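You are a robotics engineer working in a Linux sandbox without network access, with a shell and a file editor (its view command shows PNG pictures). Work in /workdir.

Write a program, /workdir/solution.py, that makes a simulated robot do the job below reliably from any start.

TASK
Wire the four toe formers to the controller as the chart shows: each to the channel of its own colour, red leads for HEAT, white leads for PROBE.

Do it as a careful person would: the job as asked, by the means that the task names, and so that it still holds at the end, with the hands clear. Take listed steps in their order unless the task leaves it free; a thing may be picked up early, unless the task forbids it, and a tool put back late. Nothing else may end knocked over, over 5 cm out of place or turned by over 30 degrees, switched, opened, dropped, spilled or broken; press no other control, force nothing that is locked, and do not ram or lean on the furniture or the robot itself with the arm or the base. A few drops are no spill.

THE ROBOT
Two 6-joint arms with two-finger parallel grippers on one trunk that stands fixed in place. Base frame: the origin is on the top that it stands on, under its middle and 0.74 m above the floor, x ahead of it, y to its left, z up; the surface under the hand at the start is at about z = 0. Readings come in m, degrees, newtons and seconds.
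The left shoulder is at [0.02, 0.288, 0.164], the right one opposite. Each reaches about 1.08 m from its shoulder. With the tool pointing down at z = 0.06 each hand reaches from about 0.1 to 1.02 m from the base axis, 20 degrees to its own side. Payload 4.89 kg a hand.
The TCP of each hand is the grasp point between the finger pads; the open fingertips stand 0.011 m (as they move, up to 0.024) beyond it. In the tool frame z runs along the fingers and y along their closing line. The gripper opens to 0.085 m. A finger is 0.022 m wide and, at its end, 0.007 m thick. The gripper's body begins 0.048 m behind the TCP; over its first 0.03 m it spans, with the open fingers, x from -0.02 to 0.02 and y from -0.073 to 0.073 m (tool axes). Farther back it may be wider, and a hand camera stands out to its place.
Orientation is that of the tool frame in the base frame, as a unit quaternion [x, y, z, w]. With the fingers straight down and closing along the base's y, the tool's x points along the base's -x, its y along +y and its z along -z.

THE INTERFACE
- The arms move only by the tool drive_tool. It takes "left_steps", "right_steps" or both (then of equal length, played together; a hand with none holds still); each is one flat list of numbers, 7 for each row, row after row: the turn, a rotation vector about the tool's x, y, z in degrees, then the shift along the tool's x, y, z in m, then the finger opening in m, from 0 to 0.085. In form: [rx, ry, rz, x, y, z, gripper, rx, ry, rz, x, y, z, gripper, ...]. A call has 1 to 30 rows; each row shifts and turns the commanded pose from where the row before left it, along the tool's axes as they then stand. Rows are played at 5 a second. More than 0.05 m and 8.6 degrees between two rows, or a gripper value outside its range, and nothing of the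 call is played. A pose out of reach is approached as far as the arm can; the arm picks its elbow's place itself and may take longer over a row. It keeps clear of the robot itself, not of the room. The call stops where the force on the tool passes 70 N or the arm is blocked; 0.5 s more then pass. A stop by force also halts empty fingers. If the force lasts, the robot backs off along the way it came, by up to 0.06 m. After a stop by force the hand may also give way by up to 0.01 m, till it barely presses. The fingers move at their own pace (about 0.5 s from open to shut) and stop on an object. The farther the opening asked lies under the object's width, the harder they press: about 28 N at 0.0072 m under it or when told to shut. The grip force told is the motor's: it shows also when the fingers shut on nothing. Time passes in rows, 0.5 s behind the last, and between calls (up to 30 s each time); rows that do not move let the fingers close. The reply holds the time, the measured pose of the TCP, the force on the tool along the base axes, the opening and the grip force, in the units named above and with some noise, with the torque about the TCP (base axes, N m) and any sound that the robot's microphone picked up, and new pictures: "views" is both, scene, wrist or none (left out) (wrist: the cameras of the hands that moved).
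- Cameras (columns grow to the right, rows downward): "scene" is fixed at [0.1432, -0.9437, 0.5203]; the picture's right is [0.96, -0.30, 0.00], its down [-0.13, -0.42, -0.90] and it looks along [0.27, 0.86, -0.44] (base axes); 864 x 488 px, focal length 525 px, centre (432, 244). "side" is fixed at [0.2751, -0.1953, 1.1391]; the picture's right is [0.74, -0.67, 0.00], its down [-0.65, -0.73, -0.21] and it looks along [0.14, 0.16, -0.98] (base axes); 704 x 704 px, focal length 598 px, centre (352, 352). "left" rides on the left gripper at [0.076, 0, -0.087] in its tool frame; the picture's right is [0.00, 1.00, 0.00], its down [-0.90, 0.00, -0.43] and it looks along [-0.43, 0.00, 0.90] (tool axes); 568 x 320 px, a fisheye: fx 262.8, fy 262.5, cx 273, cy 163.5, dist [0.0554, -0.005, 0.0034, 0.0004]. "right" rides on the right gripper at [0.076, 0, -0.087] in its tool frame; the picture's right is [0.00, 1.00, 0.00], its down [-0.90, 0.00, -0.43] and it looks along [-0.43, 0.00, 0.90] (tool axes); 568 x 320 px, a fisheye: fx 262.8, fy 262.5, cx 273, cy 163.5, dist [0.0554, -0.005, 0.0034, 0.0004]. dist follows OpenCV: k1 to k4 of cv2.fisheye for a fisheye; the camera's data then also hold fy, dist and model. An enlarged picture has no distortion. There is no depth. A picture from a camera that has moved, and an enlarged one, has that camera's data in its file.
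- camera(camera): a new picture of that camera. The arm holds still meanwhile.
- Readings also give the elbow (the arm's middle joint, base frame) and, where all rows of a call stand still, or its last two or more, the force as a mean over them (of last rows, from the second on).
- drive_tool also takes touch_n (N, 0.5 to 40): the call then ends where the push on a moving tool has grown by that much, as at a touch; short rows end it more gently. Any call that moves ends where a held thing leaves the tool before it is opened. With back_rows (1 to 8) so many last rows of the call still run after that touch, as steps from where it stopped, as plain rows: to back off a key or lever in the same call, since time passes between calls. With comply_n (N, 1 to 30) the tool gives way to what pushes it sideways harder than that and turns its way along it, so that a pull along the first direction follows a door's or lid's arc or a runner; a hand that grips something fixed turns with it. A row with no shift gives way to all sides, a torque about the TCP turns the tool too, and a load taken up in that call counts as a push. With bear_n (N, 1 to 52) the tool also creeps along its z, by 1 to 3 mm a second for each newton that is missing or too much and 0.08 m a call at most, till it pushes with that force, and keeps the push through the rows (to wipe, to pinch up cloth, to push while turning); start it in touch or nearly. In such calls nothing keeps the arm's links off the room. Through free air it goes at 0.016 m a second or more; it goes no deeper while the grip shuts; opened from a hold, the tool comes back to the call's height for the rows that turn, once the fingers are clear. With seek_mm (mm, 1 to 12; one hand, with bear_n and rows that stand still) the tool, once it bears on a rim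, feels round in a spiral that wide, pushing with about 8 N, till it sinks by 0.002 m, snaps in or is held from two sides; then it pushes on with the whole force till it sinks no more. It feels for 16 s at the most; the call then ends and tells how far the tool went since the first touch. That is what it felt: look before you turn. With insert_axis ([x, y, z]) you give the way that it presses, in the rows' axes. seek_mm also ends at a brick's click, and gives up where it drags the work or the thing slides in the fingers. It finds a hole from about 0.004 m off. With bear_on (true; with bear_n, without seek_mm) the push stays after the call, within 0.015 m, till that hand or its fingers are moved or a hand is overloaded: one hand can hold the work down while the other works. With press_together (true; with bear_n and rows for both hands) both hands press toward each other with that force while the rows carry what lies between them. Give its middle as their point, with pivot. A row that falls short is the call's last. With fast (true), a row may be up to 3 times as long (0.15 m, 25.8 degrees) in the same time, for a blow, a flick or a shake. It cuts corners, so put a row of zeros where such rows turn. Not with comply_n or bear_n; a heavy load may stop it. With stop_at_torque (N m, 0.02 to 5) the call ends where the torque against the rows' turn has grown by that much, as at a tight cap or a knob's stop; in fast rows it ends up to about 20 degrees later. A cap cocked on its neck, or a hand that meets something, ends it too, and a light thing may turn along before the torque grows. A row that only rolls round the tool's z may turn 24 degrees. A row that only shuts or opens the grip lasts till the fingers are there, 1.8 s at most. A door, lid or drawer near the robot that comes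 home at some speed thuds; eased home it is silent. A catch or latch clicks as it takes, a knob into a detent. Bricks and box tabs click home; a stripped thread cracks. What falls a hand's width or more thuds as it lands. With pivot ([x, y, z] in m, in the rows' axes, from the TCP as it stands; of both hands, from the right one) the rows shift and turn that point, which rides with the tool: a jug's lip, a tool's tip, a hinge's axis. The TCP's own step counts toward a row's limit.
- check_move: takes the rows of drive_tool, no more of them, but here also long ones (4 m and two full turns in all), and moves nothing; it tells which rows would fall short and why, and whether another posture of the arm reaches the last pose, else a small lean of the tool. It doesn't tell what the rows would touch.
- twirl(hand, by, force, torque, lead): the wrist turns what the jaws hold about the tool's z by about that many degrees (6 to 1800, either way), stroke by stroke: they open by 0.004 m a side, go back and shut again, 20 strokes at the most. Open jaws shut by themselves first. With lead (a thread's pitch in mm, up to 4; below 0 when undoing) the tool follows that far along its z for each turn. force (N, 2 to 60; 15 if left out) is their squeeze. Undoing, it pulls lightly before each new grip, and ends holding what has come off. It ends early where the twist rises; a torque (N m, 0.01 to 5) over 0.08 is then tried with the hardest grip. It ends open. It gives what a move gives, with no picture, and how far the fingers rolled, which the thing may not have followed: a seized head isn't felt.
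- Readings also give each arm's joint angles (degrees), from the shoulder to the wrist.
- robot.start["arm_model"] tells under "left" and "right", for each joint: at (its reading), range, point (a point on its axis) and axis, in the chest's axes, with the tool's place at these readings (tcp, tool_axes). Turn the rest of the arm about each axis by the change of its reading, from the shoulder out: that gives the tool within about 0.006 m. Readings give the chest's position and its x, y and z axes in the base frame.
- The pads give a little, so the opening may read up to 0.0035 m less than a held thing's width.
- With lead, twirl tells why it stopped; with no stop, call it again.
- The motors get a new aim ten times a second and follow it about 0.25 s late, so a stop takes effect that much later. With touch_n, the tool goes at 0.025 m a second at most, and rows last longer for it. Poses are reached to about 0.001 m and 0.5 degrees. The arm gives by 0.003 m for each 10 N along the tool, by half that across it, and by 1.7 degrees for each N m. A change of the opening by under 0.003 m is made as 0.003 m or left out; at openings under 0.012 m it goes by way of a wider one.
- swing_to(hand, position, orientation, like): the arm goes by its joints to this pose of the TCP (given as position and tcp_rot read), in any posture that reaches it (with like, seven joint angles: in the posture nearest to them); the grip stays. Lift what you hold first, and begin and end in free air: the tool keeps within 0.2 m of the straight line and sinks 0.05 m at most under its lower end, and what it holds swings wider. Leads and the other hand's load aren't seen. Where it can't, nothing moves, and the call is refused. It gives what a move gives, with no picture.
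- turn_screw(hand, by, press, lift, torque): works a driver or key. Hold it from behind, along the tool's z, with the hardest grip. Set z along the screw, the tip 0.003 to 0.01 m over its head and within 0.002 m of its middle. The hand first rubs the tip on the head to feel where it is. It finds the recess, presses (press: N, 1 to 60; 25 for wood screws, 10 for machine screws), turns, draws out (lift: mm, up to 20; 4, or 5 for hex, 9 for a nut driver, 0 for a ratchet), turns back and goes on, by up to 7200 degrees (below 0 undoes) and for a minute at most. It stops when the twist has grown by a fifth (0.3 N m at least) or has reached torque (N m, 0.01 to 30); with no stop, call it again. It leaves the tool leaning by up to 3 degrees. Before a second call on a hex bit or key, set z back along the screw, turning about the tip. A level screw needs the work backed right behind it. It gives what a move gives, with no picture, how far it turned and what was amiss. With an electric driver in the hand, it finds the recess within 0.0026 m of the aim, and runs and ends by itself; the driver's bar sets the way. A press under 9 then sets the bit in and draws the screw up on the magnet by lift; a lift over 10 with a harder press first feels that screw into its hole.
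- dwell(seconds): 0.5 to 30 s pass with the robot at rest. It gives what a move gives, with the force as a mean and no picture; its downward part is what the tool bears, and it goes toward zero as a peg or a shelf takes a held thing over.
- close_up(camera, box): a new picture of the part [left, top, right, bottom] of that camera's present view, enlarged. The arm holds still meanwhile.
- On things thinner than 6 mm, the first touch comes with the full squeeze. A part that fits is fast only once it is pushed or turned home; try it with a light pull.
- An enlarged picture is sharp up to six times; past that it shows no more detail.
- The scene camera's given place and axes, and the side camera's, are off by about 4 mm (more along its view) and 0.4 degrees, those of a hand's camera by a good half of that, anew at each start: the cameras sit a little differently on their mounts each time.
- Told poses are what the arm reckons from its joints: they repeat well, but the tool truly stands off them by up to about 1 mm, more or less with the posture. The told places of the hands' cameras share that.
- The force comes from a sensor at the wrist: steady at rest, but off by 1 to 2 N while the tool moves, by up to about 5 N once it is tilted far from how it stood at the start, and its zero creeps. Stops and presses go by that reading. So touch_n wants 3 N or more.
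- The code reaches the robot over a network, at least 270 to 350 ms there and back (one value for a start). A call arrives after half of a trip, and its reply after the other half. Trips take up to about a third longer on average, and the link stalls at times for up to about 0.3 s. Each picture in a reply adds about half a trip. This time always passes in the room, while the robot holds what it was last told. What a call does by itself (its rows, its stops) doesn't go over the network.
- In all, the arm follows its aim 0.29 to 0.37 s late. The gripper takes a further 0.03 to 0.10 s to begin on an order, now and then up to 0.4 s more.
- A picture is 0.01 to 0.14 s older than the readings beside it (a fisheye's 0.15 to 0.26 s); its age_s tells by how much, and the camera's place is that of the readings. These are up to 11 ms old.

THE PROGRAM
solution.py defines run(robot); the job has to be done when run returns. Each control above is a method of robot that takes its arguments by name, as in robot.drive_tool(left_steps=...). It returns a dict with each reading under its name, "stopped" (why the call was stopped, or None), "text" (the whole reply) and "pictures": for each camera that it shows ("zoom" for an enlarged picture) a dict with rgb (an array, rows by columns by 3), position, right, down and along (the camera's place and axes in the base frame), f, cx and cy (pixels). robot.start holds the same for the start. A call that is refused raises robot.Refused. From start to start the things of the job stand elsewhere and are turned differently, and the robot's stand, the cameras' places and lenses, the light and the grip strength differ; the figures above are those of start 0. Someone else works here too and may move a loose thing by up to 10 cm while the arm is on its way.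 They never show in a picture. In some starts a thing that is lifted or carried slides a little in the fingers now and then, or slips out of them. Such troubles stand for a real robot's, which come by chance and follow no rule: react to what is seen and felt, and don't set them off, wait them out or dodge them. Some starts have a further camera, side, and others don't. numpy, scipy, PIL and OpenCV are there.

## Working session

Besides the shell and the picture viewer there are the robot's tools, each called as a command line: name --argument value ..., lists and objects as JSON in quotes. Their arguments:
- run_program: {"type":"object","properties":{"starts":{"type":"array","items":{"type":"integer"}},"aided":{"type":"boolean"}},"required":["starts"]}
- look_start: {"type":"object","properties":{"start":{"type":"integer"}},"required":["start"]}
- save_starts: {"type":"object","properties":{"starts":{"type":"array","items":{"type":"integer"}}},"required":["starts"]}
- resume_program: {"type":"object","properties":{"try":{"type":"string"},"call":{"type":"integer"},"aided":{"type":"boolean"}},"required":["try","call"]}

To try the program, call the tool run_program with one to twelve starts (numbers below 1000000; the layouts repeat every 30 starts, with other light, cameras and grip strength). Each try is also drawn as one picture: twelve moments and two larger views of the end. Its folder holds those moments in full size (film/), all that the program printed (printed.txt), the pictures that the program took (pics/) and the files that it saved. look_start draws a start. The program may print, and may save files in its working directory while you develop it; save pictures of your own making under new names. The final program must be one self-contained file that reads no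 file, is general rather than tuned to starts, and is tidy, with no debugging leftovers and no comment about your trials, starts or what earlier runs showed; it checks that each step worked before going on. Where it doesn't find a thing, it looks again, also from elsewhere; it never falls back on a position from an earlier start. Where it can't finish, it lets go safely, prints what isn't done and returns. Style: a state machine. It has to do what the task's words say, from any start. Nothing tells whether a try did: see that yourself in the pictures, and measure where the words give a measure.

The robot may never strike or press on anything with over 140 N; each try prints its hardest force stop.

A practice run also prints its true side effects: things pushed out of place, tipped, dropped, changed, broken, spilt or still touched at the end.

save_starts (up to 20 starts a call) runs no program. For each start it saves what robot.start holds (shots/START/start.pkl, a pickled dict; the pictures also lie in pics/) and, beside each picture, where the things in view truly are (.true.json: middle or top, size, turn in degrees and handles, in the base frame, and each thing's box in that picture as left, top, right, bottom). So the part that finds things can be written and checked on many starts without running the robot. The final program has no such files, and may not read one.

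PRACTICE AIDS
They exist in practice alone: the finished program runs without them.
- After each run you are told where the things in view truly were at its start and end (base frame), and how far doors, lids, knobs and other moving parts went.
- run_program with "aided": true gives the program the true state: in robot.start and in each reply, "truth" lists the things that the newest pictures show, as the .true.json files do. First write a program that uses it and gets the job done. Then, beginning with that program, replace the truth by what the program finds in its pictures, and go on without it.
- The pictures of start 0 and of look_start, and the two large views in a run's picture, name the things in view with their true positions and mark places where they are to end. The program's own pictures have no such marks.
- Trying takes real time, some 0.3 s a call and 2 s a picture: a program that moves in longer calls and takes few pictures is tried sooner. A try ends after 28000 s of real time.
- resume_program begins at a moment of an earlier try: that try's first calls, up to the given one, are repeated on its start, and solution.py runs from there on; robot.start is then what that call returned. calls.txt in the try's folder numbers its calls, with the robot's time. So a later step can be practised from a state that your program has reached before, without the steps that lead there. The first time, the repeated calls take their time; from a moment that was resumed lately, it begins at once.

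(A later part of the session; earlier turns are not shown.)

```bash
cd /workdir; cat src/c_calib.py src/d_panel.py src/e_bench.py
```

```text
# ---------------------------------------------------------------- hand camera

def pad_edges(opening):
    """Points on the outline of the finger pads (tool frame), and for each a step to its brighter side."""
    inner, outer = opening / 2 - 0.0002, opening / 2 + PAD_THICKNESS
    back, tip, root = PAD_HALF_WIDTH, PAD_REACH, PAD_REACH - PAD_LENGTH
    edges = [((back - 0.0016, inner + 0.001, tip - 0.0005), (back - 0.0016, outer - 0.001, tip - 0.0005), (1, 0, 1)),
             ((-back, inner, tip - 0.008), (-back, inner, root + 0.003), (0, -1, 0)),
             ((-0.006, inner, tip), (0.006, inner, tip), (0, -1, 0)),
             ((back, inner + 0.003, root), (back, outer - 0.001, root), (0, 0, 1))]
    points, steps = [], []
    for (start, end, step), side in itertools.product(edges, (1, -1)):
        points.append(np.linspace(start, end, 8) * [1, side, 1])
        steps.append(np.tile(np.array(step) * [1, side, 1], (8, 1)))
    return np.concatenate(points), np.concatenate(steps) * 0.0003


def camera_offset(picture, position, rotation, opening):
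    """How far the camera truly sits from its told place (tool frame), judged by the finger pads."""
    points, steps = pad_edges(opening)
    light = np.log(picture.rgb.mean(-1))

    def contrast(image, offsets):
        def level(where):
            seen = rotation.apply((where[None] - offsets[:, None]).reshape(-1, 3)) + position
            return sample(image, picture.project(seen)).reshape(len(offsets), -1)
        return np.clip(level(points + steps) - level(points - steps), -0.1, 0.5).mean(1)

    coarse = lattice(*[span(-0.008, 0.008, 0.0005)] * 3)
    best = coarse[np.argmax(contrast(blur(light, 3.0), coarse))]
    fine = best + lattice(*[span(-0.0012, 0.0012, 0.0001)] * 3)
    score = contrast(blur(light, 1.2), fine)
    return fine[np.argmax(score)], float(score.max())


def plug_edges():
    """Points on a held plug as its hand camera sees it (the plug's frame), and a step to the stronger side of each.

    Returned with them: which edges are outlines of its colour rather than shading, and which vanish when it dips steeply.
    """
    arc = np.radians(span(30, 150, 40))
    edges = [((13.2, y, 6.35), (-0.4, 0, -0.4), True, False) for y in span(-4, 4, 1)]                   # nose
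    edges += [((-13.0, y, 6.6), (-0.8, 0, -0.8), False, True) for y in span(-4, 4, 1)]                  # back
    edges += [((-14.0, 4.6 * c, 4.6 * s), (0, 0.5 * c, 0.5 * s), False, False) for c, s in zip(np.cos(arc), np.sin(arc))]
    for side in (1, -1):
        edges += [((x, side * (6.5 + 0.15 * x), 0), (0, -0.35 * side, 0), True, True) for x in span(-24, -20, 1)]   # boot
        edges += [((-13.1, side * y, -6.2), (0.4, 0, 0.4), True, False) for y in span(4.6, 5.8, 0.4)]   # lower corners
    points, steps, outline, shy = map(np.array, zip(*edges))
    return points / 1000, steps / 1000, outline, shy


def find_held(picture, plug):
    """The middle and the pitch of a held plug, given where it would be had it lain flat.

    The twist of its cable can make a plug lie with its tail in the air, and it is then gripped like that.
    """
    points, steps, outline, shy = plug_edges()
    light = blur(np.log(picture.rgb), 1.5)
    shifts = span(-0.005, 0.005, 0.00025)
    fits = []
    for pitch in span(-32, 14, 2):
        slope = np.sin(np.radians(pitch))
        lift = max(0.011 * abs(slope), -(BODY_LENGTH / 2 + PIN_LENGTH[plug.kind]) * slope - 0.005)
        centres = plug.at(shifts) + lift * UP
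        inner, outer = (picture.project(centres[:, None] + plug.turn(pitch).apply(points + step)) for step in (steps, -steps))
        change = np.stack([sample(channel, inner) - sample(channel, outer) for channel in np.moveaxis(light, -1, 0)], -1)
        colour = change[..., 0] - change[..., 1] if plug.kind == "red" else change.max(-1)
        evidence = np.tanh(np.where(outline, colour / 0.45, change.mean(-1) / 0.3))
        evidence += shy * ramp(-18 - pitch, 8) * (0.25 - evidence)
        fit = evidence.mean(1) - 0.033 * (shifts / 0.003) ** 2
        fits.append((fit.max(), centres[np.argmax(fit)], pitch))
    return max(fits, key=lambda fit: fit[0])[1:]


# ---------------------------------------------------------------- sockets

@dataclass(eq=False)
class Port:
    """The HEAT and PROBE sockets of one former or one channel."""
    sockets: dict
    colour: np.ndarray
    seen_from: float

    @property
    def middle(self):
        return (self.sockets["red"] + self.sockets["white"]) / 2


def circle(radius):
    """Points round the origin on a face that looks at the robot."""
    angle = np.radians(np.arange(0, 360, 30))
    return radius * np.column_stack([0 * angle, np.cos(angle), np.sin(angle)])


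def find_hole(picture, guess, kind, reach):
    """The middle of a socket's hole near a guess, and how much darker than its rim it is."""
    places = guess + lattice(*[span(-reach, reach, 0.0002)] * 2, [0])
    light = np.log(picture.rgb[..., 0])
    rim, hole = (sample(light, picture.project(places[:, None] + circle(HOLE_RADIUS[kind] + step))).mean(1)
                 for step in (0.0008, -0.0008))
    return places[np.argmax(rim - hole)], float(np.max(rim - hole))


def find_ports(picture):
    """The pairs of a red and a white socket in view: their sockets and the colour round them."""
    eye = picture.position
    half = np.array([0, SOCKET_PITCH / 2, 0])
    places = lattice(span(eye[0] + 0.08, eye[0] + 0.40, 0.001), span(eye[1] - 0.26, eye[1] + 0.26, 0.001),
                     [SOCKET_HEIGHT])
    red, pale = redness(picture.rgb), np.log(picture.rgb.min(-1))
    places = places[sample(red, picture.project(places + half + [0, 0.0065, 0])) > 0.5]

    def ring(image, offset, radius):
        return sample(image, picture.project(places[:, None] + offset + circle(radius)))

    red_ring = np.sort(ring(red, half, 0.0065), 1)[:, :6].mean(1) - ring(red, half, 0.013).mean(1)
    white_ring = np.sort(ring(pale, -half, 0.006), 1)[:, :6].mean(1)
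    surround = np.maximum(ring(pale, -half, 0.0005).mean(1), np.median(ring(pale, -half, 0.0125), 1))
    score = np.minimum(red_ring, white_ring - surround)

    ports = []
    while len(places) and score.max() > 0.3:
        middle = places[np.argmax(score)]
        sockets = {kind: find_hole(picture, middle + side * half, kind, 0.003)[0] for kind, side in zip(KINDS, (1, -1))}
        spots = middle + lattice([0], span(-0.002, 0.002, 0.001), span(-0.006, 0.006, 0.002))
        paint = picture.warp(spots[None])[0][0].mean(0)
        white = picture.warp((sockets["white"] + circle(0.006))[None])[0][0].mean(0)
        if picture.warp((middle + circle(0.026))[None])[1].all():
            ports.append(Port(sockets, paint / white / np.linalg.norm(paint / white), gap(middle, eye)))
        keep = np.linalg.norm(places - middle, axis=1) > 0.035
        places, score = places[keep], score[keep]
    return ports


class Row:
    """The controller and the formers, which stand side by side with their sockets towards the robot."""

    def __init__(self, ports):
        self.ports = ports
        places = np.array([port.middle for port in ports])
        self.middle = places.mean(0)
        slope = np.polyfit(places[:, 1], places[:, 0], 1)[0]
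        self.yaw = yaw_of([1.0, -slope])
        self.ahead, self.left = heading_axes(self.yaw)
        self.half_width = np.abs(self.across(places)).max() + 0.04

    def depth(self, points):
        return (points - self.middle) @ self.ahead

    def across(self, points):
        return (points - self.middle) @ self.left

    def point(self, depth, across, z):
        return at_height(self.middle, z) + np.multiply.outer(depth, self.ahead) + np.multiply.outer(across, self.left)

    def height(self, points):
        """How high the housings stand at these places."""
        depth, across = self.depth(points), np.abs(self.across(points))
        within = (depth > -0.002) & (across < self.half_width)
        return within * np.where(across < 0.135, 0.102, np.where(depth > 0.025, 0.175, 0.072))

    def hides(self, points, eye):
        """Whether the housings stand between an eye and points on the bench."""
        sight = (eye - points) / (eye[2] - points[..., 2:])
        return np.any([self.height(points + sight * z) > z for z in (0.0, 0.03, 0.065, 0.095)], axis=0)

    def roof(self):
        """Points on top of the housings."""
        local = lattice(span(0.002, 0.11, 0.006), span(0.001 - self.half_width, self.half_width - 0.001, 0.006))
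        points = self.middle + local @ np.array([self.ahead, self.left])
        points[:, 2] = self.height(points)
        return points


def merge_ports(ports):
    """Keeps each port once, as seen from nearest."""
    kept = []
    for port in sorted(ports, key=lambda port: port.seen_from):
        if all(gap(port.middle, other.middle) > 0.03 for other in kept):
            kept.append(port)
    return kept


def pair_by_colour(ports):
    """The ports in twos of one colour, or None unless each has just one such partner."""
    pairs = [(a, b) for a, b in itertools.combinations(ports, 2) if np.linalg.norm(a.colour - b.colour) < 0.1]
    return pairs if len(pairs) == FORMERS and len(set(itertools.chain(*pairs))) == 2 * FORMERS else None


# ---------------------------------------------------------------- plugs and leads

@dataclass(eq=False)
class Plug:
    """A plug as seen from above: the middle of its body and where its pin points."""
    kind: str
    centre: np.ndarray
    yaw: float
    score: float = 1.0
    cable: np.ndarray = None    # its cable's run from the tail on, where that has been traced
    mate: "Plug" = None         # the plug at the other end
    troubles: int = 0           # how often a grasp of it failed or was not possible

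    def at(self, along, across=0.0):
        ahead, left = heading_axes(self.yaw)
        return self.centre + np.multiply.outer(along, ahead) + np.multiply.outer(across, left)

    def turn(self, pitch):
        """The rotation from its own frame, were its pin pitched up so far."""
        return Rotation.from_euler("ZY", [self.yaw, -pitch], degrees=True)

    @property
    def tail(self):
        return self.at(-BODY_LENGTH / 2 - BOOT_LENGTH)

    def local(self, points):
        """How far points lie ahead of the middle, and how far to its left."""
        ahead, left = heading_axes(self.yaw)
        return (points - self.centre) @ ahead, (points - self.centre) @ left

    @property
    def curl(self):
        """The angle through which its cable turns to the left; the left plug of a lead has about 180."""
        run = np.diff(self.cable[::4], axis=0)
        return wrap(np.diff(np.degrees(np.arctan2(run[:, 1], run[:, 0])))).sum()

    def outline(self, cable=0.0):
        """Points on top of the body, the pin, the boot and so much of the cable."""
        body = lattice(span(-0.013, 0.013, 0.0026), [-0.006, 0, 0.006])
        slim = np.concatenate([span(-0.024 - cable, -0.016, 0.004), span(0.016, 0.014 + PIN_LENGTH[self.kind], 0.004)])
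        return np.concatenate([self.at(*body.T) + PLUG_TOP / 2 * UP, self.at(slim) + 0.003 * UP])


def other_kind(kind):
    return KINDS[1 - KINDS.index(kind)]


class Bench:
    """A part of the bench seen from one place: maps of how red and how white each spot of it is."""

    def __init__(self, pictures, low, high, step, row):
        self.low, self.step, self.eye = np.array(low[:2]), step, pictures[0].position
        xs, ys = (np.arange(low[i], high[i], step) for i in (0, 1))
        self.grid = lattice(xs, ys, [PLUG_TOP / 2]).reshape(len(xs), len(ys), 3)
        self.maps = {kind: np.zeros(self.grid.shape[:2], np.float32) for kind in KINDS}
        self.seen = np.zeros(self.grid.shape[:2], bool)
        open_bench = ~row.hides(self.grid, self.eye)
        for picture in pictures:
            rgb, inside = picture.warp(self.grid)
            inside &= open_bench
            if not inside.any():
                continue
            red, white, on_bench = self.colours(blur(rgb, 0.6), inside)
            fresh = on_bench & ~self.seen
            self.maps["red"][fresh], self.maps["white"][fresh] = red[fresh], white[fresh]
            self.seen |= fresh
        edge = np.ones((int(0.002 / step) | 1,) * 2)
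        self.hidden = {kind: np.minimum(cv2.dilate(self.maps[other_kind(kind)], edge), 1 - self.maps[kind]) for kind in KINDS}

    def colours(self, rgb, inside):
        """How red and how much paler than the bench round about each spot is, and which spots show the bench."""
        def local_median(image):
            small = cv2.resize(image, None, fx=self.step / 0.002, fy=self.step / 0.002, interpolation=cv2.INTER_AREA)
            level = cv2.medianBlur(np.clip(small, 1, 250).astype(np.uint8), 35).astype(np.float32)
            return cv2.resize(blur(level, 3.0), image.shape[::-1])

        red, pale = redness(rgb), rgb.min(-1)
        usual = np.median(pale[inside])
        level = local_median(np.where(inside & (red < 0.1), pale, usual))
        reach = int(0.04 / self.step) | 1
        off_bench = cv2.dilate((level < 0.6 * usual).astype(np.uint8), np.ones((reach, reach))) > 0
        level = local_median(np.where(inside & (pale > 0.92 * level), pale, level))
        full = np.minimum(0.2, 0.6 * np.log(259 / level))
        return red, np.clip((np.log(pale / level) / full - 0.25) / 0.75, 0, 1), inside & ~off_bench

    def value(self, image, points):
        uv = (points[..., 1::-1] - self.low[::-1]) / self.step
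        return map_coordinates(image, [uv[..., 1], uv[..., 0]], order=1, mode="constant")

    def flatten(self, point):
        """Where a raised point appears in the maps."""
        return self.eye + (point - self.eye) * (self.eye[2] - PLUG_TOP / 2) / (self.eye[2] - point[..., 2:])

    def plug_score(self, kind, poses):
        """How well a plug's outline fits at each (x, y, yaw); a cable of the other colour may hide a part of it."""
        turn = np.radians(poses[:, 2:])
        ahead, left = np.hstack([np.cos(turn), np.sin(turn)]), np.hstack([-np.sin(turn), np.cos(turn)])
        slant = (poses[:, :2] - self.eye[:2]) / self.eye[2]
        flanks = 0.4 * PLUG_TOP * np.abs(np.column_stack([(slant * ahead).sum(1), (slant * left).sum(1)]))

        def part(along, across, outside=False, maps=self.maps):
            local = lattice(along, across) / 1000
            local = local + (outside or kind == "red") * np.sign(local) * flanks[:, None]
            points = poses[:, None, :2] + local[..., :1] * ahead[:, None] + local[..., 1:] * left[:, None]
            return self.value(maps[kind], points).mean(1)

        body_spots = [-12.5, -8, -4, 0, 4, 8, 12.5], [-5.5, -2, 2, 5.5]
        boot_spots = [-16, -19, -22], [-1.5, 0, 1.5]
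        hidden = part(*body_spots, maps=self.hidden)
        body = part(*body_spots) / np.maximum(1 - hidden, 0.45) - 0.3 * hidden
        boot = part(*boot_spots) + 0.4 * part(*boot_spots, maps=self.hidden)
        sides = part([-12, -6, 0, 6, 12], [-8.5, 8.5], True)
        ends = (part([15.5], [-6, -4, 4, 6], True) + part([-16, -18], [-6.5, 6.5], True)) / 2
        pin = part([17, 20, 23], [-1.5, 0, 1.5], True)
        return 0.8 * body + 0.2 * boot - 0.3 * sides - 0.3 * ends - 0.1 * pin

    def fit_plug(self, kind, poses):
        """The plug that fits best at or next to one of the poses."""
        near = poses[np.argmax(self.plug_score(kind, poses))] + lattice(*[span(-0.002, 0.002, 0.0004)] * 2, span(-9, 9, 1.5))
        fit = self.plug_score(kind, near)
        x, y, yaw = near[fit > fit.max() - 0.02].mean(0)
        return Plug(kind, np.array([x, y, PLUG_TOP / 2]), wrap(yaw), float(fit.max()))

    def find_again(self, plug):
        """A plug near the place where it was seen before. One that lies raised on cables seems to have shifted."""
        for reach in (0.008, 0.018):
            poses = [*plug.centre[:2], plug.yaw] + lattice(*[span(-reach, reach, 0.001)] * 2, span(-20, 20, 5))
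            found = self.fit_plug(plug.kind, poses)
            if found.score > 0.55:
                return found
        return None

    def find_cable(self, place):
        """A place on a cable, given like a plug, shifted sideways onto the middle of the nearest cable of its colour."""
        shifts = span(-0.012, 0.012, 0.0005)
        patch = place.at(*lattice(span(-0.008, 0.008, 0.002), span(-0.002, 0.002, 0.001)).T)
        fit = self.value(self.maps[place.kind], patch + shifts[:, None, None] * heading_axes(place.yaw)[1]).mean(1)
        return Plug(place.kind, place.at(0.0, shifts[np.argmax(fit - 20 * np.abs(shifts))]), place.yaw)

    def find_plugs(self, kind):
        """The plugs of one colour that lie on the bench, the clearest first."""
        size = (int(0.009 / self.step) | 1,) * 2
        own, hidden = cv2.blur(self.maps[kind], size), cv2.blur(self.hidden[kind], size)
        stride = int(round(0.002 / self.step))
        spots = self.grid[::stride, ::stride][((own + hidden > 0.7) & (own > 0.2))[::stride, ::stride], :2]
        yaws = np.arange(-180.0, 180.0, 10.0)
        poses = np.column_stack([np.repeat(spots, len(yaws), 0), np.tile(yaws, len(spots))])
        scores = self.plug_score(kind, poses)
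        plugs = []
        while len(poses) and scores.max() > 0.35:
            plug = self.fit_plug(kind, poses[[np.argmax(scores)]])
            if plug.score > 0.45:
                plugs.append(plug)
            along, across = plug.local(poses * [1, 1, 0])
            keep = (np.abs(along) > 0.024) | (np.abs(across) > 0.012)
            poses, scores = poses[keep], scores[keep]
        return sorted(plugs, key=lambda plug: -plug.score)

    def trace(self, start, ends):
        """Follows the cable of one plug. For each end: the cost of reaching it, and the way there."""
        own = blur(self.maps[start.kind], 0.001 / self.step)
        other = blur(self.maps[other_kind(start.kind)], 0.001 / self.step)
        toll = np.clip(1 - own / 0.75, 0, 1) * np.where(self.seen, 1 - 0.8 * np.clip(2 * other, 0, 1), 0.5)
        stride, turns = 0.004, np.radians([0, -3, 3, -7, 7, -12, 12, -18, 18, -26, 26, -40, 40])
        tails = np.array([end.tail[:2] for end in ends])
        facing = np.radians([end.yaw for end in ends])
        paths, cost, open_way = start.tail[None, None, :2], np.zeros(1), None
        angle = np.radians([start.yaw + 180.0])
        best = [(np.inf, None)] * len(ends)
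        for count in range(1, int((CABLE_LENGTH + 0.04) / stride)):
            parent = np.repeat(np.arange(len(cost)), len(turns))
            bend = np.tile(turns, len(cost))
            angle = angle[parent] + bend
            place = paths[parent, -1] + stride * np.column_stack([np.cos(angle), np.sin(angle)])
            cost = cost[parent] + 1.0 - self.value(1 - toll, place) + 2.5 * bend ** 2
            order = np.argsort(cost)
            cells = np.column_stack([place / 0.002, angle % (2 * np.pi) / 0.2]).astype(int)[order]
            first = np.unique(cells @ [1 << 20, 1 << 8, 1], return_index=True)[1]
            keep = order[np.sort(first)[:300]]
            paths = np.concatenate([paths[parent[keep]], place[keep, None]], 1)
            angle, cost = angle[keep], cost[keep]
            if count * stride < CABLE_LENGTH:
                open_way = paths[0]
            miss = np.linalg.norm(paths[:, -1, None] - tails, axis=2)
            total = (cost[:, None] + (miss / 0.004) ** 2 + 4 * (1 - np.cos(angle[:, None] - facing))
                     + abs(count * stride - CABLE_LENGTH) / 0.008)
            for i, j in enumerate(total.argmin(0)):
                if total[j, i] < best[i][0]:
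                    best[i] = (float(total[j, i]), paths[j])
        return best, open_way

    def clutter(self, plug):
        """A map of everything but the given plug and the start of its cable."""
        along, across = plug.local(self.grid)
        slant = (plug.centre - self.eye) / self.eye[2]
        extra = 0.002 + PLUG_TOP / 2 * np.abs(np.array(heading_axes(plug.yaw)) @ slant)
        body = (np.abs(along) < BODY_LENGTH / 2 + extra[0]) & (np.abs(across) < BODY_WIDTH / 2 + extra[1])
        ends = (np.abs(along) < 0.03) & (np.abs(across) < np.where(along < 0, 0.004, 0.002) + extra[1])
        red = np.where((body | ends) & (plug.kind == "red"), 0, self.maps["red"])
        white = np.where((body & (plug.kind == "white")) | (ends & ~body), 0, self.maps["white"])
        return np.maximum(red, white) > 0.5

    def area(self, mask, place, back, front, half_width):
        """The area in square mm that a mask covers within a box round a plug, or round a place given like one."""
        along, across = place.local(self.grid[mask])
        return np.sum((back < along) & (along < front) & (np.abs(across) < half_width)) * (self.step * 1000) ** 2

    def crowding(self, clutter, place, along, opening):
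        """The area that clutter covers between and under the fingers of a grasp."""
        return self.area(clutter, place, along - PAD_HALF_WIDTH - 0.003, along + PAD_HALF_WIDTH + 0.003, opening / 2 + 0.005)

    def is_crossed(self, plug):
        """Whether a cable lies across the top of a plug. One of its own colour may also run under it."""
        own = self.clutter(plug) & (self.maps[plug.kind] > 0.5)
        flanks = [self.area(own, Plug(plug.kind, plug.at(0.0, side), plug.yaw), -0.03, 0.03, 0.004) for side in (-0.013, 0.013)]
        return min(flanks) > 6 or self.area(self.maps[other_kind(plug.kind)] > 0.5, plug, -0.019, 0.014, 0.006) > 15

    def bare_spots(self, pose):
        """Places near a pose where the shut fingers can come down on no cable, the best first."""
        ahead, left = heading_axes(pose.yaw)
        shifts = lattice(*[span(-0.036, 0.036, 0.003)] * 2)
        footprint = lattice(span(-0.014, 0.014, 0.002), span(-0.010, 0.010, 0.002))
        points = pose.tip + (shifts[:, None] + footprint) @ np.array([ahead, left])
        covered = self.value(np.maximum(*self.maps.values()), points).mean(1)
        cost = 0.5 * covered + np.linalg.norm(shifts, axis=1) + 0.5 * np.maximum(shifts[:, 0], 0)
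        return pose.tip + shifts[np.argsort(cost)] @ np.array([ahead, left])

    def clearance(self, clutter):
        """A map of the distance to the nearest clutter or unseen spot."""
        return cv2.distanceTransform((self.seen & ~clutter).astype(np.uint8), cv2.DIST_L2, 3) * self.step

    def stroke(self, way, width):
        """A map of the band along a way."""
        band = np.zeros(self.seen.shape, np.uint8)
        pixels = ((way[:, 1::-1] - self.low[::-1]) / self.step).round().astype(np.int32)
        return cv2.polylines(band, [pixels], False, 1, int(width / self.step)) > 0

    def is_overlain(self, plug):
        """Whether a cable of the other colour lies on top of a plug's cable."""
        way = np.linspace(plug.cable[:-1], plug.cable[1:], 4).reshape(-1, 2)
        return self.value(self.maps[other_kind(plug.kind)] - self.maps[plug.kind], way).max() > 0.6

    def shows_seated(self, plug):
        """Whether a plug's colour shows where it would sit in its socket, or whatever hides that place."""
        points = plug.at(*lattice(span(-0.013, -0.005, 0.002), [-0.004, -0.002, 0, 0.002, 0.004]).T)
        own, hidden = (self.value(maps[plug.kind], self.flatten(points + 0.005 * UP)).mean() for maps in (self.maps, self.hidden))
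        return own > 0.3 * (1 - hidden) or hidden > 0.7


def side_by_side(a, b):
    return gap(a.centre, b.centre) < 0.06 and abs(wrap(a.yaw - b.yaw)) < 25


def pairings(items, costs):
    """All ways to pair off the items, with their costs; an item may stay single."""
    if not items:
        yield 0.0, []
        return
    first, rest = items[0], items[1:]
    for cost, pairs in pairings(rest, costs):
        yield cost + SINGLE_COST, pairs
    for other in rest:
        if costs[first, other] < 2 * SINGLE_COST:
            for cost, pairs in pairings([item for item in rest if item != other], costs):
                yield cost + costs[first, other], [(first, other)] + pairs


def find_mates(bench, plugs):
    """Pairs off plugs of one colour by their cables."""
    ends = list(enumerate(plugs))
    for i, plug in enumerate(plugs):
        twin = Plug(plug.kind, plug.centre, wrap(plug.yaw + 180.0))
        if bench.plug_score(plug.kind, np.array([[*plug.centre[:2], twin.yaw]]))[0] > plug.score - 0.18:
            ends.append((i, twin))      # which end holds the cable is in doubt
    ways = {}
    for i, start in ends:
        found, start.cable = bench.trace(start, [end for _, end in ends])
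        for (j, end), (cost, way) in zip(ends, found):
            if cost < ways.get((i, j), [UNTRACED_COST])[0]:
                ways[i, j], ways[j, i] = (cost, start.yaw, way), (cost, end.yaw, way[::-1])
    costs = {}
    for (i, a), (j, b) in itertools.combinations(enumerate(plugs), 2):
        doubt = max(0.0, 0.68 - a.score) + max(0.0, 0.68 - b.score)
        costs[i, j] = ways.get((i, j), [UNTRACED_COST])[0] - 5.0 * side_by_side(a, b) + 40.0 * doubt
    pairs = min(pairings(list(range(len(plugs))), costs), key=lambda option: option[0])[1]
    for i, j in pairs + [pair[::-1] for pair in pairs]:
        plugs[i].mate = plugs[j]
        if (i, j) in ways:
            _, plugs[i].yaw, plugs[i].cable = ways[i, j]
```

```bash
cd /workdir; cat dev/mk.sh dev/st.sh dev/notake.sh dev/sum.sh; cat dev/hooks.py; ls runs | tail -20
```

```text
#!/bin/bash
# mk.sh [RUN:START:CALL ...]  -> solution.py with development hooks
cd /workdir; dev/build.sh; cat dev/sol.py dev/hooks.py > solution.py
if [ -n "$1" ]; then echo "ONE_SIDE=True; MAXCALLS=${MAXCALLS:-170}; RESUME=[" >> solution.py
for a in "$@"; do IFS=: read r s c <<< "$a"; echo "'$(base64 -w0 runs/${r}_start$s/state_$(printf %03d $c).pkl)'," >> solution.py; done; echo "]" >> solution.py; fi
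python3 -c "import solution"
#!/bin/bash
# st.sh RUN START from to : step overview
awk -v a=$3 -v b=$4 '/^[A-Z_]+ #/{st=$2; n=substr($2,2)+0} /^(  ->|!!|VERIFY|PUT_DOWN|  held dip -?[0-9][0-9])/{if(n>=a&&n<=b)print st,$0}' /workdir/runs/$1_start$2/log.txt | sed -e 's/   ->//' -e 's/!! A [a-z]* plug/!!/' -e 's/, so its cable is taken//' | cut -c1-90
#!/bin/bash
for d in $(ls -d /workdir/runs/$1_start* | sort -t t -k4 -n); do s=${d##*start}; awk -v s=$s '/^INSPECT/{n=$2;g=""} /grasp/{g=$0; sub(/  grasp +\[[^]]*\]/,"",g); sub(/ entry .*\]/," entry",g)} /^TAKE/{k=0;tk=1} /^   #/&&tk{k++; l[k]=$0} /could not/{for(i=k-1;i<=k;i++){sub(/.*tip\[ *[-0-9.]+ +[-0-9.]+ +/,"",l[i]); sub(/the force on the tool changed.*/,"T",l[i])}; print s n g" | "l[k-1]" | "l[k]; tk=0}' $d/log.txt | sed -E 's/ +/ /g' | cut -c1-140; done
#!/bin/bash
for d in $(ls -d /workdir/runs/$1_start* | sort -t t -k4 -n); do echo "== $(basename $d) $(tail -1 $d/log.txt | cut -c1-100) $(grep -c . $d/printed.txt)"; awk '/^[A-Z_]+ #/{st=$2} /^!!/{print "   ",st,$0}' $d/log.txt | cut -c1-100 | head -${2:-12}; done


# ======== development hooks
import pickle, base64, time as _time
np.set_printoptions(precision=1, suppress=True, linewidth=200)
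RESUME=None; CHAOS=0; ONE_SIDE=False; MAXCALLS=700
class Proxy:
    def __init__(s,robot): s._r=robot; s.n=0; s.t=0; s.start=robot.start; s.Refused=robot.Refused
    def __getattr__(s,k):
        f=getattr(s._r,k)
        def g(**a):
            s.n+=1; r=f(**a); s.t=r.get('time',s.t)
            if k=='drive_tool':
                h='left' if 'left_steps' in a else 'right'
                p=np.array(r[h+'_position'])+Rotation.from_quat(r[h+'_tcp_rot']).apply([0,0,PAD_REACH])
                L('   #%d %s n%d %s tip%s F%s w%.1f'%(s.n,h[0],len(a[h+'_steps'])//7,','.join(x[:5] for x in a if x not in('views',h+'_steps','insert_axis','bear_n')),p*1e3,np.array(r[h+'_contact_force']),r[h+'_grip_width']*1e3),(r['stopped'] or '').split('): ')[-1].split(';')[0][:70],*[l.split(': ')[-1] for l in r['text'].split('\n') if l.startswith('heard') or 'went since' in l])
            if k=='swing_to': L('!! SWING',r['text'][:100])
            if k=='check_move' and 'short' in r['text']: L('   #%d check'%s.n,r['text'][:110])
            return r
        return g
def L(*a):
    with open('log.txt','a') as f: print(*a,file=f)
def print(*a,file=None,**k):
    import builtins
    if file is None: L('!!',*a)
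    else: builtins.print(*a,file=file,**k)
def describe(W):
    S=W.step; ad=lambda p:'(%.0f,%.0f)'%(W.side*W.row.across(p)*1e3,-W.row.depth(p)*1e3)
    return ' '.join(['aside '+S.plug.kind if not S.link else S.link.name+(' 2nd' if S.tethered else ' 1st'),ad(S.plug.centre),'%d'%(W.side*S.plug.yaw),'%.2f'%S.plug.score,'curl %d'%(W.side*S.plug.curl),'mate '+ad(S.plug.mate.centre) if S.plug.mate else 'single','d%.1f'%W.difficulty(S.plug),'T%d'%S.plug.troubles])
def draw(B,W,plugs,name,ways=True):
    im=np.dstack([np.maximum(B.maps['red'],B.maps['white']),B.maps['white'],np.maximum(B.maps['white'],0.3*~B.seen)]); im=(im*200).astype(np.uint8).copy()
    px=lambda P:tuple(int(v) for v in ((np.array(P)[1::-1]-B.low[::-1])/B.step).round())
    for p in plugs:
        cv2.line(im,px(p.centre),px(p.at(0.025)),(0,255,0),1)
        if p.score<0.72: cv2.putText(im,'%.2f'%p.score,px(p.at(0.04,-0.015)),0,0.4,(0,255,255))
        if ways and p.mate: cv2.polylines(im,[np.array([px(q) for q in p.cable])],False,(0,120,255),1)
    if W.step and ways: cv2.circle(im,px(W.step.plug.centre),20,(255,255,0))
    cv2.imwrite(name,im[...,::-1])
_cv=Wiring.close_view
def close_view(self,p,y):
    self._close=_cv(self,p,y); return self._close
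Wiring.close_view=close_view
_fh=find_held
def find_held(picture,plug):
    c,d=_fh(picture,plug); L('  held dip %d shift %.1f'%(d,plug.local(c)[0]*1e3)); return c,d
_pg=Wiring.plan_grasp
def plan_grasp(self,view,plug,obstacles,retry):
    if getattr(self,'_flip',False):
        self._flip=False; r=self.arm.reaches; L('!! CHAOS flip')
        self.arm.reaches=lambda *p: abs(wrap(p[-1].yaw-plug.yaw))>90 and r(*p)
        try: return _pg(self,view,plug,obstacles,retry)
        finally: del self.arm.reaches
    return _pg(self,view,plug,obstacles,retry)
Wiring.plan_grasp=plan_grasp
def chaos(W,state,rng):
    if W.turn>2: return state
    u=rng.random()/CHAOS
    if state is State.INSPECT and W.step.plug.troubles==0:
        if u<0.08: W.step.plug.troubles=2; L('!! CHAOS pinch')
        elif u<0.25 and abs(W.step.plug.yaw)>74: W._flip=True
    if state is State.INSERT and u<0.07: L('!! CHAOS no snap'); return State.PUT_DOWN
    if state is State.INSERT and u>0.93 and u<1: L('!! CHAOS slip low'); W.arm.grip(0.02); W.arm.grip(0.0)
    if state in (State.BRING,State.LAY_ASIDE) and u<0.12: L('!! CHAOS slip high'); W.arm.grip(0.02); W.arm.grip(0.0)
    return state
def run(robot):
    P=Proxy(robot)
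    state=State.CALIBRATE
    if RESUME:
        d=min([pickle.loads(base64.b64decode(r)) for r in RESUME],key=lambda d:sum(np.linalg.norm(d['arms'][s]['position']-robot.start[h+'_position']) for s,h in((1,'left'),(-1,'right'))))
        P.n=d['n']; P.start={**d['start'],**{k:v for k,v in robot.start.items() if k not in('pictures','arm_model')}}
        for l in d['links']: l['postponed']=False
        d['w']['fruitless_looks']=d['w']['setbacks']=0
        W=Wiring(P); state=State.SURVEY
        for s in (1,-1): W.arms[s].__dict__.update(d['arms'][s])
        W.row=Row.__new__(Row); W.row.__dict__.update(d['row'])
        W.links=[Link(**{**l,'sockets':[Socket(**x) for x in l['sockets']]}) for l in d['links']]
        W.__dict__.update({k:v for k,v in d['w'].items() if k in SAVED})
    else: W=Wiring(P)
    st={k:v for k,v in P.start.items() if k!='pictures'}; st['pictures']={h:{**P.start['pictures'][h],'rgb':np.zeros((320,568,0))} for h in('left','right')}
    t0=W.turn; nstart=P.n
    t00=_time.process_time(); rng=np.random.default_rng(int(abs(robot.start['left_position'][0]*1e5+robot.start['right_position'][2]*1e7)))
    while state is not None:
        if state is State.SURVEY:
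            pickle.dump(dict(n=P.n,start=st,arms={s:{k:v for k,v in a.__dict__.items() if k in('position','rotation','opening','eye','eye_axes','eye_error')} for s,a in W.arms.items()},
              row={k:v for k,v in W.row.__dict__.items() if k!='ports'},links=[{**{k:v for k,v in l.__dict__.items() if k!='loop'},'sockets':[x.__dict__ for x in l.sockets]} for l in W.links],
              w={k:W.__dict__[k] for k in SAVED}),open('state_%03d.pkl'%P.n,'wb'))
        L('%s #%d t%.0f'%(state.name,P.n,P.t)); n0=P.n; old=state
        if CHAOS: state=chaos(W,state,rng)
        old=state
        state=getattr(W,state.name.lower())()
        if old is State.VERIFY and ONE_SIDE and state is State.SURVEY and W.turn>t0: state=None
        if P.n>nstart+MAXCALLS: state=None
        if old is State.CHOOSE:
            draw(W.bench,W,W.loose,'b_%03d.png'%n0)
            if state is State.INSPECT: L('  ->',describe(W))
        if old is State.VERIFY and W.bench: draw(W.bench,W,[],'b_%03dv.png'%n0,False)
        if old is State.INSPECT and state is not State.PINCH:
            draw(W._close,W,[W.step.plug],'c_%03d.png'%n0,False)
            if state is State.TAKE: L('  grasp',W.step.plug.centre[:2]*1e3,round(W.step.plug.yaw),'along %.0f'%(W.step.plug.local(W.grasp.pose.tip)[0]*1e3),W.grasp.opening,W.grasp.pose.tilt,'z%.1f'%(W.grasp.pose.tip[2]*1e3),'FLIP' if W.grasp.flipped else '','among' if W.grasp.widths==FACE_WIDTHS else '','entry' if W.grasp.entry else '',np.array(W.step.plug.local(W.grasp.entry.tip))*1e3 if W.grasp.entry else '','%.2f'%W.step.plug.score)
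    L('END filled',sum(s.filled for s in W.sockets()),'t%.0f'%P.t,'cpu %.0f'%(_time.process_time()-t00))
SAVED=('turn','setbacks','laid_aside','fruitless_looks')
024_start8
024_start9
025_start14
026_start14
027_start14
028_start30
028_start31
028_start32
028_start33
028_start42
028_start44
028_start46
028_start47
028_start48
028_start49
029_start33
030_start33
031_start46
032_start42
033_start33
```

```bash
cd /workdir; for r in "030 33" "031 46" "032 42" "033 33"; do set -- $r; echo "=== $r"; cat runs/$1_start$2/log.txt | cut -c1-150; done
```

```text
=== 030 33
SURVEY #143 t0
   #144 l n6  tip[329.7 238.9 209.8] F[0.  0.7 0. ] w22.3 
   #145 l n9  tip[370.7 170.3 394.3] F[-0.1  0.8 -0.3] w84.9 
CHOOSE #147 t341
  -> aside white (254,98) 40 0.99 curl 33 single d1.2 T0
INSPECT #147 t341
   #148 l n8  tip[429.5 322.5 226.1] F[0.2 0.1 0.9] w26.0 
CHOOSE #149 t346
  -> aside white (264,118) 69 0.97 curl 1 single d1.4 T0
INSPECT #149 t346
   #150 l n5  tip[390.  348.4 226.7] F[0.9 0.3 0.9] w26.0 
CHOOSE #151 t349
  -> aside white (263,120) 70 1.00 curl 1 single d5.9 T2
INSPECT #151 t349
PINCH #151 t349
!! A white plug is hemmed in, so its cable is taken.
   #153 l n5  tip[358.7 262.9 226.3] F[0.7 1.  0.6] w26.0 
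TAKE #154 t352
   #155 l n6  tip[304.4 210.7  23.3] F[0.2 0.7 0.7] w16.1 
   #156 l n7 touch tip[304.9 210.7   4.7] F[0.7 1.2 0.9] w16.1 
   #157 l n2  tip[304.9 210.7   4.7] F[0.3 0.9 0.9] w2.8 
HOIST #157 t359
   #158 l n20  tip[304.9 210.2 439.3] F[0.2 0.8 0. ] w2.8 
LAY_ASIDE #158 t364
   #159 l n16  tip[215.7 -45.  439. ] F[0.2 1.4 0.1] w2.8 
   #160 l n22  tip[394.  -40.8  63.3] F[-0.5  1.   0.5] w2.8 
   #161 l n4  tip[393.8 -40.5  33.7] F[0.  0.9 1.2] w2.8 
   #162 l n9 touch tip[393.7 -41.    3.8] F[0.4 0.5 1.1] w2.8 
   #163 l n2  tip[393.8 -41.    3.9] F[0.5 0.5 0.9] w21.7 
   #164 l n2  tip[394.  -41.   33.7] F[0.8 0.4 0.1] w21.7 
SURVEY #164 t381
   #165 l n6  tip[394.4 -40.9 208.4] F[0.4 1.2 0.2] w21.7 
   #166 l n9  tip[368.9 169.6 393.5] F[-0.1  0.6  0.7] w85.3 
CHOOSE #168 t386
  -> green HEAT 1st (-127,74) -4 0.76 curl 1 mate (-78,320) d0.1 T0
INSPECT #168 t386
   #169 l n10  tip[ 470.3 -114.1  225.3] F[0.9 1.1 0.3] w26.0 
  grasp [ 394.9 -107.7] -6 along -4 0.026 12.0 z4.5     1.00
TAKE #171 t391
   #172 l n7  tip[ 390.5 -108.3   22.1] F[0.2 0.4 1.2] w26.0 
   #173 l n7 touch tip[ 390.2 -108.2    3. ] F[0.1 1.2 1.3] w26.0 
   #174 l n2  tip[ 390.2 -108.2    3.1] F[-0.1  0.9  1.5] w13.9 
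HOIST #174 t399
   #175 l n20  tip[ 309.3 -108.6  437.8] F[0.6 0.8 0.3] w13.9 
BRING #175 t404
   #176 l n16  tip[364.3 128.2 437.7] F[-0.5  0.6  0.6] w13.9 
   #177 l n24  tip[368.9 328.4  62.4] F[0.3 0.7 1.4] w13.9 
INSERT #177 t414
   #178 l n6  tip[428.6 328.2  28.2] F[0.  0.9 1.5] w13.9 
  held dip -2 shift -1.2
   #180 l n1  tip[434.9 329.6  27.2] F[-0.2  1.4  0.7] w13.9 
   #181 l n2 seek_ tip[450.1 330.8  27.8] F[-1.3 -1.4 -3.1] w13.9  [0.0035, -0.0009, 0.0]
   #182 l n3  tip[425.5 331.7  29.1] F[0.3 1.2 1. ] w13.9 
   #183 l n4  tip[427.1 331.7  33.1] F[-0.1  0.7  0.7] w13.9 
  held dip 0 shift -1.2
   #185 l n2  tip[439.1 331.3  29.3] F[-0.4  1.4  1.3] w13.9 
   #186 l n2 seek_ tip[457.2 330.2  28.1] F[-0.6  1.1  1.2] w13.9 it sank and bears again, or is held from two sides [0.0144, -0.0007, 0.0007] snap
   #187 l n2  tip[457.2 330.2  28. ] F[0.3 1.4 0.5] w18.9 
   #188 l n3  tip[456.6 330.1  58. ] F[-0.2  1.5  0.5] w18.9 
SURVEY #188 t451
   #189 l n6  tip[456.2 329.9 210.4] F[-0.4  1.4  0.5] w18.9 
   #190 l n8  tip[368.9 170.4 395.8] F[0.5 2.  0.8] w85.3 
END filled 1 t455 cpu 5
=== 031 46
SURVEY #195 t0
   #196 l n5  tip[299.3 111.1 209.9] F[0.8 1.  0.1] w22.1 
   #197 l n9  tip[371.  170.9 394.5] F[ 0.6  0.6 -0.8] w84.8 
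CHOOSE #199 t486
  -> green PROBE 2nd (95,98) 12 0.93 curl -121 mate (287,5) d1.1 T0
INSPECT #199 t486
   #200 l n7  tip[446.4 131.9 225.9] F[ 0.3  0.5 -0.4] w26.0 
  grasp [369.8 115.7] 14 along -4 0.026 12.0 z4.5     0.93
TAKE #202 t491
   #203 l n7  tip[366.  115.1  23.3] F[0.7 0.5 0.4] w26.0 
   #204 l n7 touch tip[366.9 115.2   4.1] F[-0.3  0.7  0.3] w26.0 
   #205 l n2  tip[366.9 115.2   4.1] F[-0.4  0.6  0.2] w19.6 
CARRY #205 t498
   #206 l n8  tip[358.9  37.4  64.1] F[ 0.1  0.5 -0.1] w19.6 
INSERT #206 t501
   #207 l n6  tip[425.4  37.6  28.3] F[ 0.5  0.5 -0.1] w19.6 
  held dip 2 shift 0.3
   #209 l n1  tip[431.2  36.9  27.3] F[0.1 0.6 0.1] w19.6 
   #210 l n2 seek_ tip[457.7  35.9  27.4] F[-5.4  3.3  0.7] w19.6 it sank and bears again, or is held from two sides [0.0186, 0.0001, -0.0001] snap
   #211 l n2  tip[457.7  35.9  27.4] F[ 0.4  0.4 -0.2] w25.2 
   #212 l n3  tip[457.5  36.1  57.7] F[ 0.6  0.7 -0.7] w25.2 
SURVEY #212 t514
   #213 l n6  tip[457.5  35.5 210.6] F[ 1.3  0.6 -0.4] w25.2 
   #214 l n8  tip[370.7 170.1 395.4] F[ 0.8  1.1 -0.5] w85.2 
CHOOSE #216 t519
  -> green HEAT 1st (-132,72) -34 0.73 curl 68 mate (-156,342) d0.1 T0
INSPECT #216 t519
   #217 l n11  tip[ 458.3 -155.7  226.6] F[ 0.9  0.9 -0.3] w25.6 
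  grasp [ 396.3 -112.1] -31 along -4 0.026 12.0 z4.5     1.00
TAKE #219 t525
   #220 l n7  tip[ 392.2 -109.9   23.4] F[0.5 0.9 0.1] w25.6 
   #221 l n7 touch tip[ 392.5 -110.     4.1] F[ 0.8  1.  -0.3] w25.6 
   #222 l n2  tip[ 392.5 -110.1    4.2] F[ 1.1  0.7 -0.3] w13.9 
HOIST #222 t532
   #223 l n20  tip[ 307.9 -109.9  439.7] F[ 0.3  0.3 -0.3] w13.9 
BRING #223 t537
   #224 l n16  tip[364.8 129.5 440.1] F[ 0.6  0.3 -0.3] w13.9 
   #225 l n24  tip[369.9 330.5  64. ] F[0.6 0.5 0.4] w13.9 
INSERT #225 t547
   #226 l n6  tip[429.8 330.1  32. ] F[0.  0.7 0.5] w13.9 
  held dip -2 shift -0.5
   #228 l n1  tip[435.9 330.5  30.3] F[-0.4  0.7  0. ] w13.9 
   #229 l n2 seek_ tip[453.8 330.   29.9] F[-1.   0.1 -0.3] w13.9 it sank and bears again, or is held from two sides [0.0125, -0.0001, 0.0017] snap
   #230 l n2  tip[453.8 330.   29.8] F[0.4 0.6 0.1] w18.7 
   #231 l n3  tip[453.5 330.2  59.6] F[ 0.6  0.4 -0.2] w18.7 
SURVEY #231 t560
   #232 l n6  tip[453.8 329.9 209.8] F[ 0.6  0.5 -0.1] w18.7 
   #233 l n8  tip[369.7 170.2 394.8] F[ 1.   1.  -0.2] w85.2 
CHOOSE #235 t564
  -> green HEAT 2nd (157,165) -72 0.96 curl -106 mate (319,5) d1.2 T0
INSPECT #235 t564
   #236 l n10  tip[341.4 111.4 227.4] F[ 1.3  0.3 -0.3] w26.4 
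  grasp [303.6 176.3] -72 along -4 0.026 12.0 z4.5     1.00
TAKE #238 t569
   #239 l n7  tip[302.6 180.2  23.7] F[1.6 0.6 0.4] w26.4 
   #240 l n7 touch tip[302.4 180.3   4.8] F[1.  0.2 0.3] w26.4 
   #241 l n2  tip[302.4 180.4   4.8] F[1.  0.7 0.2] w13.9 
END filled 3 t577 cpu 4
=== 032 42
SURVEY #322 t0
   #323 r n5  tip[ 453.7 -389.5  210.5] F[-0.7 -0.3 -0.5] w18.8 
   #324 r n7  tip[ 371.9 -358.9  395.6] F[-0.5 -0.1 -0.4] w85.2 
CHOOSE #326 t727
  -> blue PROBE 2nd (128,171) -114 0.96 curl -55 mate (314,5) d3.7 T0
INSPECT #326 t727
   #327 r n10  tip[ 337.  -140.7  228. ] F[-0.5 -0.4 -0.3] w26.0 
  grasp [ 296.4 -206.6] 114 along -4 0.026 12.0 z4.5     0.96
TAKE #329 t733
   #330 r n10  tip[ 297.  -210.4   24.9] F[-0.5  0.1 -0.7] w26.0 
   #331 r n7 touch tip[ 297.9 -210.6    5.4] F[-0.1 -0.4 -0.3] w26.0 
   #332 r n2  tip[ 297.9 -210.6    5.4] F[ 0.2 -0.3 -0.2] w19.2 
CARRY #332 t740
   #333 r n20  tip[ 360.2 -125.    65.1] F[-0.1 -0.4 -1. ] w19.2 
INSERT #333 t745
   #334 r n6  tip[ 425.3 -125.    30.9] F[-0.6 -0.4 -0.2] w19.2 
  held dip -4 shift -0.8
   #336 r n1  tip[ 431.4 -126.    28.5] F[-0.4 -0.1 -0.6] w19.2 
   #337 r n2 seek_ tip[ 453.8 -126.2   30.3] F[-2.4 -0.1  0.1] w14.0 it sank and bears again, or is held from two sides [0.0167, -0.0003, 0.0034] snap
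   #338 r n2  tip[ 453.8 -126.2   30.3] F[-0.5  0.2 -0.2] w18.8 
   #339 r n3  tip[ 453.5 -126.3   60.2] F[-0.4  0.  -0.6] w18.8 
SURVEY #339 t758
   #340 r n5  tip[ 452.9 -126.4  210.1] F[-0.4 -0.1 -0.9] w18.8 
   #341 r n9  tip[ 370.7 -358.1  394.4] F[-0.3 -0.2 -0.6] w85.2 
CHOOSE #343 t763
  -> blue HEAT 1st (379,105) -23 0.87 curl 178 mate (336,125) d0.7 T0
INSPECT #343 t763
   #344 r n7  tip[ 434.1 -426.4  226.5] F[-0.5  0.  -0.1] w25.6 
  grasp [ 363.4 -457.1] 25 along -4 0.026 12.0 z4.5     1.00
TAKE #346 t768
   #347 r n7  tip[ 360.4 -458.8   22.4] F[-0.3 -0.2 -0.9] w25.6 
   #348 r n7 touch tip[ 360.6 -458.9    4.6] F[-0.4 -0.2 -0.1] w25.6 
   #349 r n2  tip[ 360.6 -458.9    4.6] F[-0.2 -0.4 -0.2] w14.0 
HOIST #349 t775
   #350 r n20  tip[ 375.6 -469.   439.9] F[-0.2  0.1 -1.3] w14.0 
BRING #350 t780
   #351 r n16  tip[ 364.2 -157.8  440.9] F[-0.2  0.1 -1.2] w14.0 
   #352 r n24  tip[ 370.4 -357.6   65. ] F[-0.3 -0.2 -0.5] w14.0 
INSERT #352 t790
   #353 r n6  tip[ 431.5 -356.7   33.2] F[-0.4  0.1 -0.9] w14.0 
  held dip 0 shift -1.3
   #355 r n1  tip[ 438.5 -359.1   32.6] F[-0.1 -0.1 -0.8] w14.0 
   #356 r n2 seek_ tip[ 453.7 -359.8   32.1] F[-3.  -0.1 -0.5] w14.0 it sank and bears again, or is held from two sides [0.0094, 0.0, 0.0023] snap
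   #357 r n2  tip[ 453.7 -359.8   32. ] F[-0.2  0.1 -0.6] w18.8 
   #358 r n3  tip[ 453.2 -359.6   62.3] F[ 0.   0.  -1.3] w18.8 
SURVEY #358 t802
   #359 r n5  tip[ 452.9 -359.4  210.5] F[ 0.4 -0.3 -1.1] w18.8 
   #360 r n7  tip[ 371.  -358.1  395.8] F[-0.2 -0.1 -0.4] w85.2 
CHOOSE #362 t806
  -> blue HEAT 2nd (97,174) -78 0.93 curl -92 mate (282,5) d1.1 T0
INSPECT #362 t806
   #363 r n10  tip[ 334.2 -108.9  227.1] F[ 0.  -0.6 -0.4] w26.0 
  grasp [ 293.  -173.9] 78 along -4 0.026 12.0 z4.5     1.00
TAKE #365 t812
   #366 r n7  tip[ 292.6 -177.4   24. ] F[ 0.   0.  -0.4] w26.0 
   #367 r n7 touch tip[ 292.6 -177.5    4.8] F[ 0.   0.2 -0.5] w26.0 
   #368 r n2  tip[ 292.6 -177.5    4.7] F[ 0.   0.  -0.4] w14.0 
END filled 11 t819 cpu 6
=== 033 33
SURVEY #286 t0
   #287 l n7  tip[322.4 175.1 435.1] F[0.5 1.7 0.7] w85.3 
!! SWING time: 682.2
left_position: [0.3697, 0.1701, 0.4188]
left_tcp_rot: [0.002, 1.0, -0.001, 0.001]
left_c
CHOOSE #290 t682
  -> green PROBE 2nd (22,27) -41 0.92 curl -124 mate (289,5) d1.3 T0
INSPECT #290 t682
   #291 l n9  tip[499.6  -6.1 226.2] F[0.6 2.6 0.8] w26.0 
CHOOSE #292 t687
  -> green PROBE 2nd (22,29) -41 0.99 curl -124 mate (289,5) d6.0 T2
INSPECT #292 t687
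PINCH #292 t687
!! A white plug is hemmed in, so its cable is taken.
   #294 l n5  tip[421.1  65.6 226.7] F[0.4 1.4 1.4] w26.0 
TAKE #295 t690
   #296 l n5  tip[363.8 118.5  41.8] F[0.3 1.6 1.1] w0.0 
   #297 l n9 touch tip[376.  126.7  15.6] F[0.7 1.8 0.9] w0.0 
   #298 l n2  tip[375.9 126.6  15.5] F[0.7 1.8 0.8] w16.1 
   #299 l n6 touch tip[376.1 126.7   0.9] F[0.6 1.9 1.2] w16.1 the force on the tool changed by as much as was asked
   #300 l n3  tip[375.8 126.4   1.5] F[0.7 1.9 1.3] w16.1 
   #301 l n2  tip[375.8 126.4   1.5] F[0.3 2.1 1.1] w3.1 
PUT_DOWN #301 t703
   #302 l n8  tip[289.6 141.4  64.9] F[1.2 1.8 0.4] w3.1 
   #303 l n1  tip[289.  141.6  34.7] F[0.6 1.9 0.6] w3.1 
   #304 l n10 touch tip[289.6 141.4   1.8] F[0.2 2.2 1.5] w2.8 the force on the tool changed by as much as was asked
   #305 l n2  tip[289.6 141.4   1.7] F[0.7 2.  1.2] w22.0 
   #306 l n3  tip[289.9 141.7  31.2] F[0.4 1.9 0.5] w22.0 
SURVEY #306 t713
   #307 l n6  tip[290.2 141.8 209.4] F[0.5 1.5 1. ] w22.0 
   #308 l n9  tip[370.6 170.2 394.7] F[0.1 1.5 1. ] w85.3 
CHOOSE #310 t718
  -> green PROBE 2nd (67,95) -40 0.97 curl -127 mate (289,5) d1.1 T0
INSPECT #310 t718
   #311 l n8  tip[432.4  39.1 226.5] F[0.1 1.8 1.6] w26.0 
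  grasp [374.   87.3] -41 along -4 0.026 12.0 z4.5     0.97
TAKE #313 t722
   #314 l n7  tip[370.9  90.5  23.3] F[0.8 1.8 2. ] w26.0 
   #315 l n7 touch tip[371.7  90.2   4.2] F[0.3 2.1 1.4] w26.0 
   #316 l n2  tip[371.7  90.2   4.2] F[0.4 2.3 1. ] w13.9 
CARRY #316 t730
   #317 l n12  tip[359.3  36.8  64.6] F[0.8 2.1 1.4] w13.9 
INSERT #317 t733
   #318 l n6  tip[425.   36.1  32.1] F[0.1 2.4 1. ] w13.9 
  held dip 0 shift -0.5
   #320 l n1  tip[432.9  35.6  31.4] F[-0.1  1.5  1.3] w13.9 
   #321 l n2 seek_ tip[456.1  36.1  30.6] F[-1.   2.   0.9] w13.9 it sank and bears again, or is held from two sides [0.0154, -0.0001, 0.0009] snap
   #322 l n2  tip[456.   36.   30.6] F[0.  1.6 0.7] w18.9 
   #323 l n3  tip[456.1  36.1  61.1] F[0.3 1.5 0.5] w18.9 
SURVEY #323 t747
   #324 l n5  tip[455.3  35.7 210.5] F[0.4 2.  1.2] w18.9 
   #325 l n8  tip[369.4 170.1 395.6] F[0.5 1.2 0.9] w85.3 
CHOOSE #327 t752
  -> yellow HEAT 1st (405,91) 0 0.83 curl 182 mate (358,91) d0.4 T0
INSPECT #327 t752
   #328 l n10  tip[454.7 424.3 227.4] F[0.  1.5 1.6] w26.0 
  grasp [379.2 426.4] 0 along -4 0.026 12.0 z4.5     1.00
TAKE #330 t757
   #331 l n7  tip[374.7 425.3  24. ] F[0.  1.7 1.9] w26.0 
   #332 l n7 touch tip[375.3 426.2   5.5] F[0.6 1.8 1.6] w26.0 
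   #333 l n2  tip[375.3 426.2   5.5] F[0.5 1.9 1.9] w13.9 
END filled 4 t764 cpu 4
```

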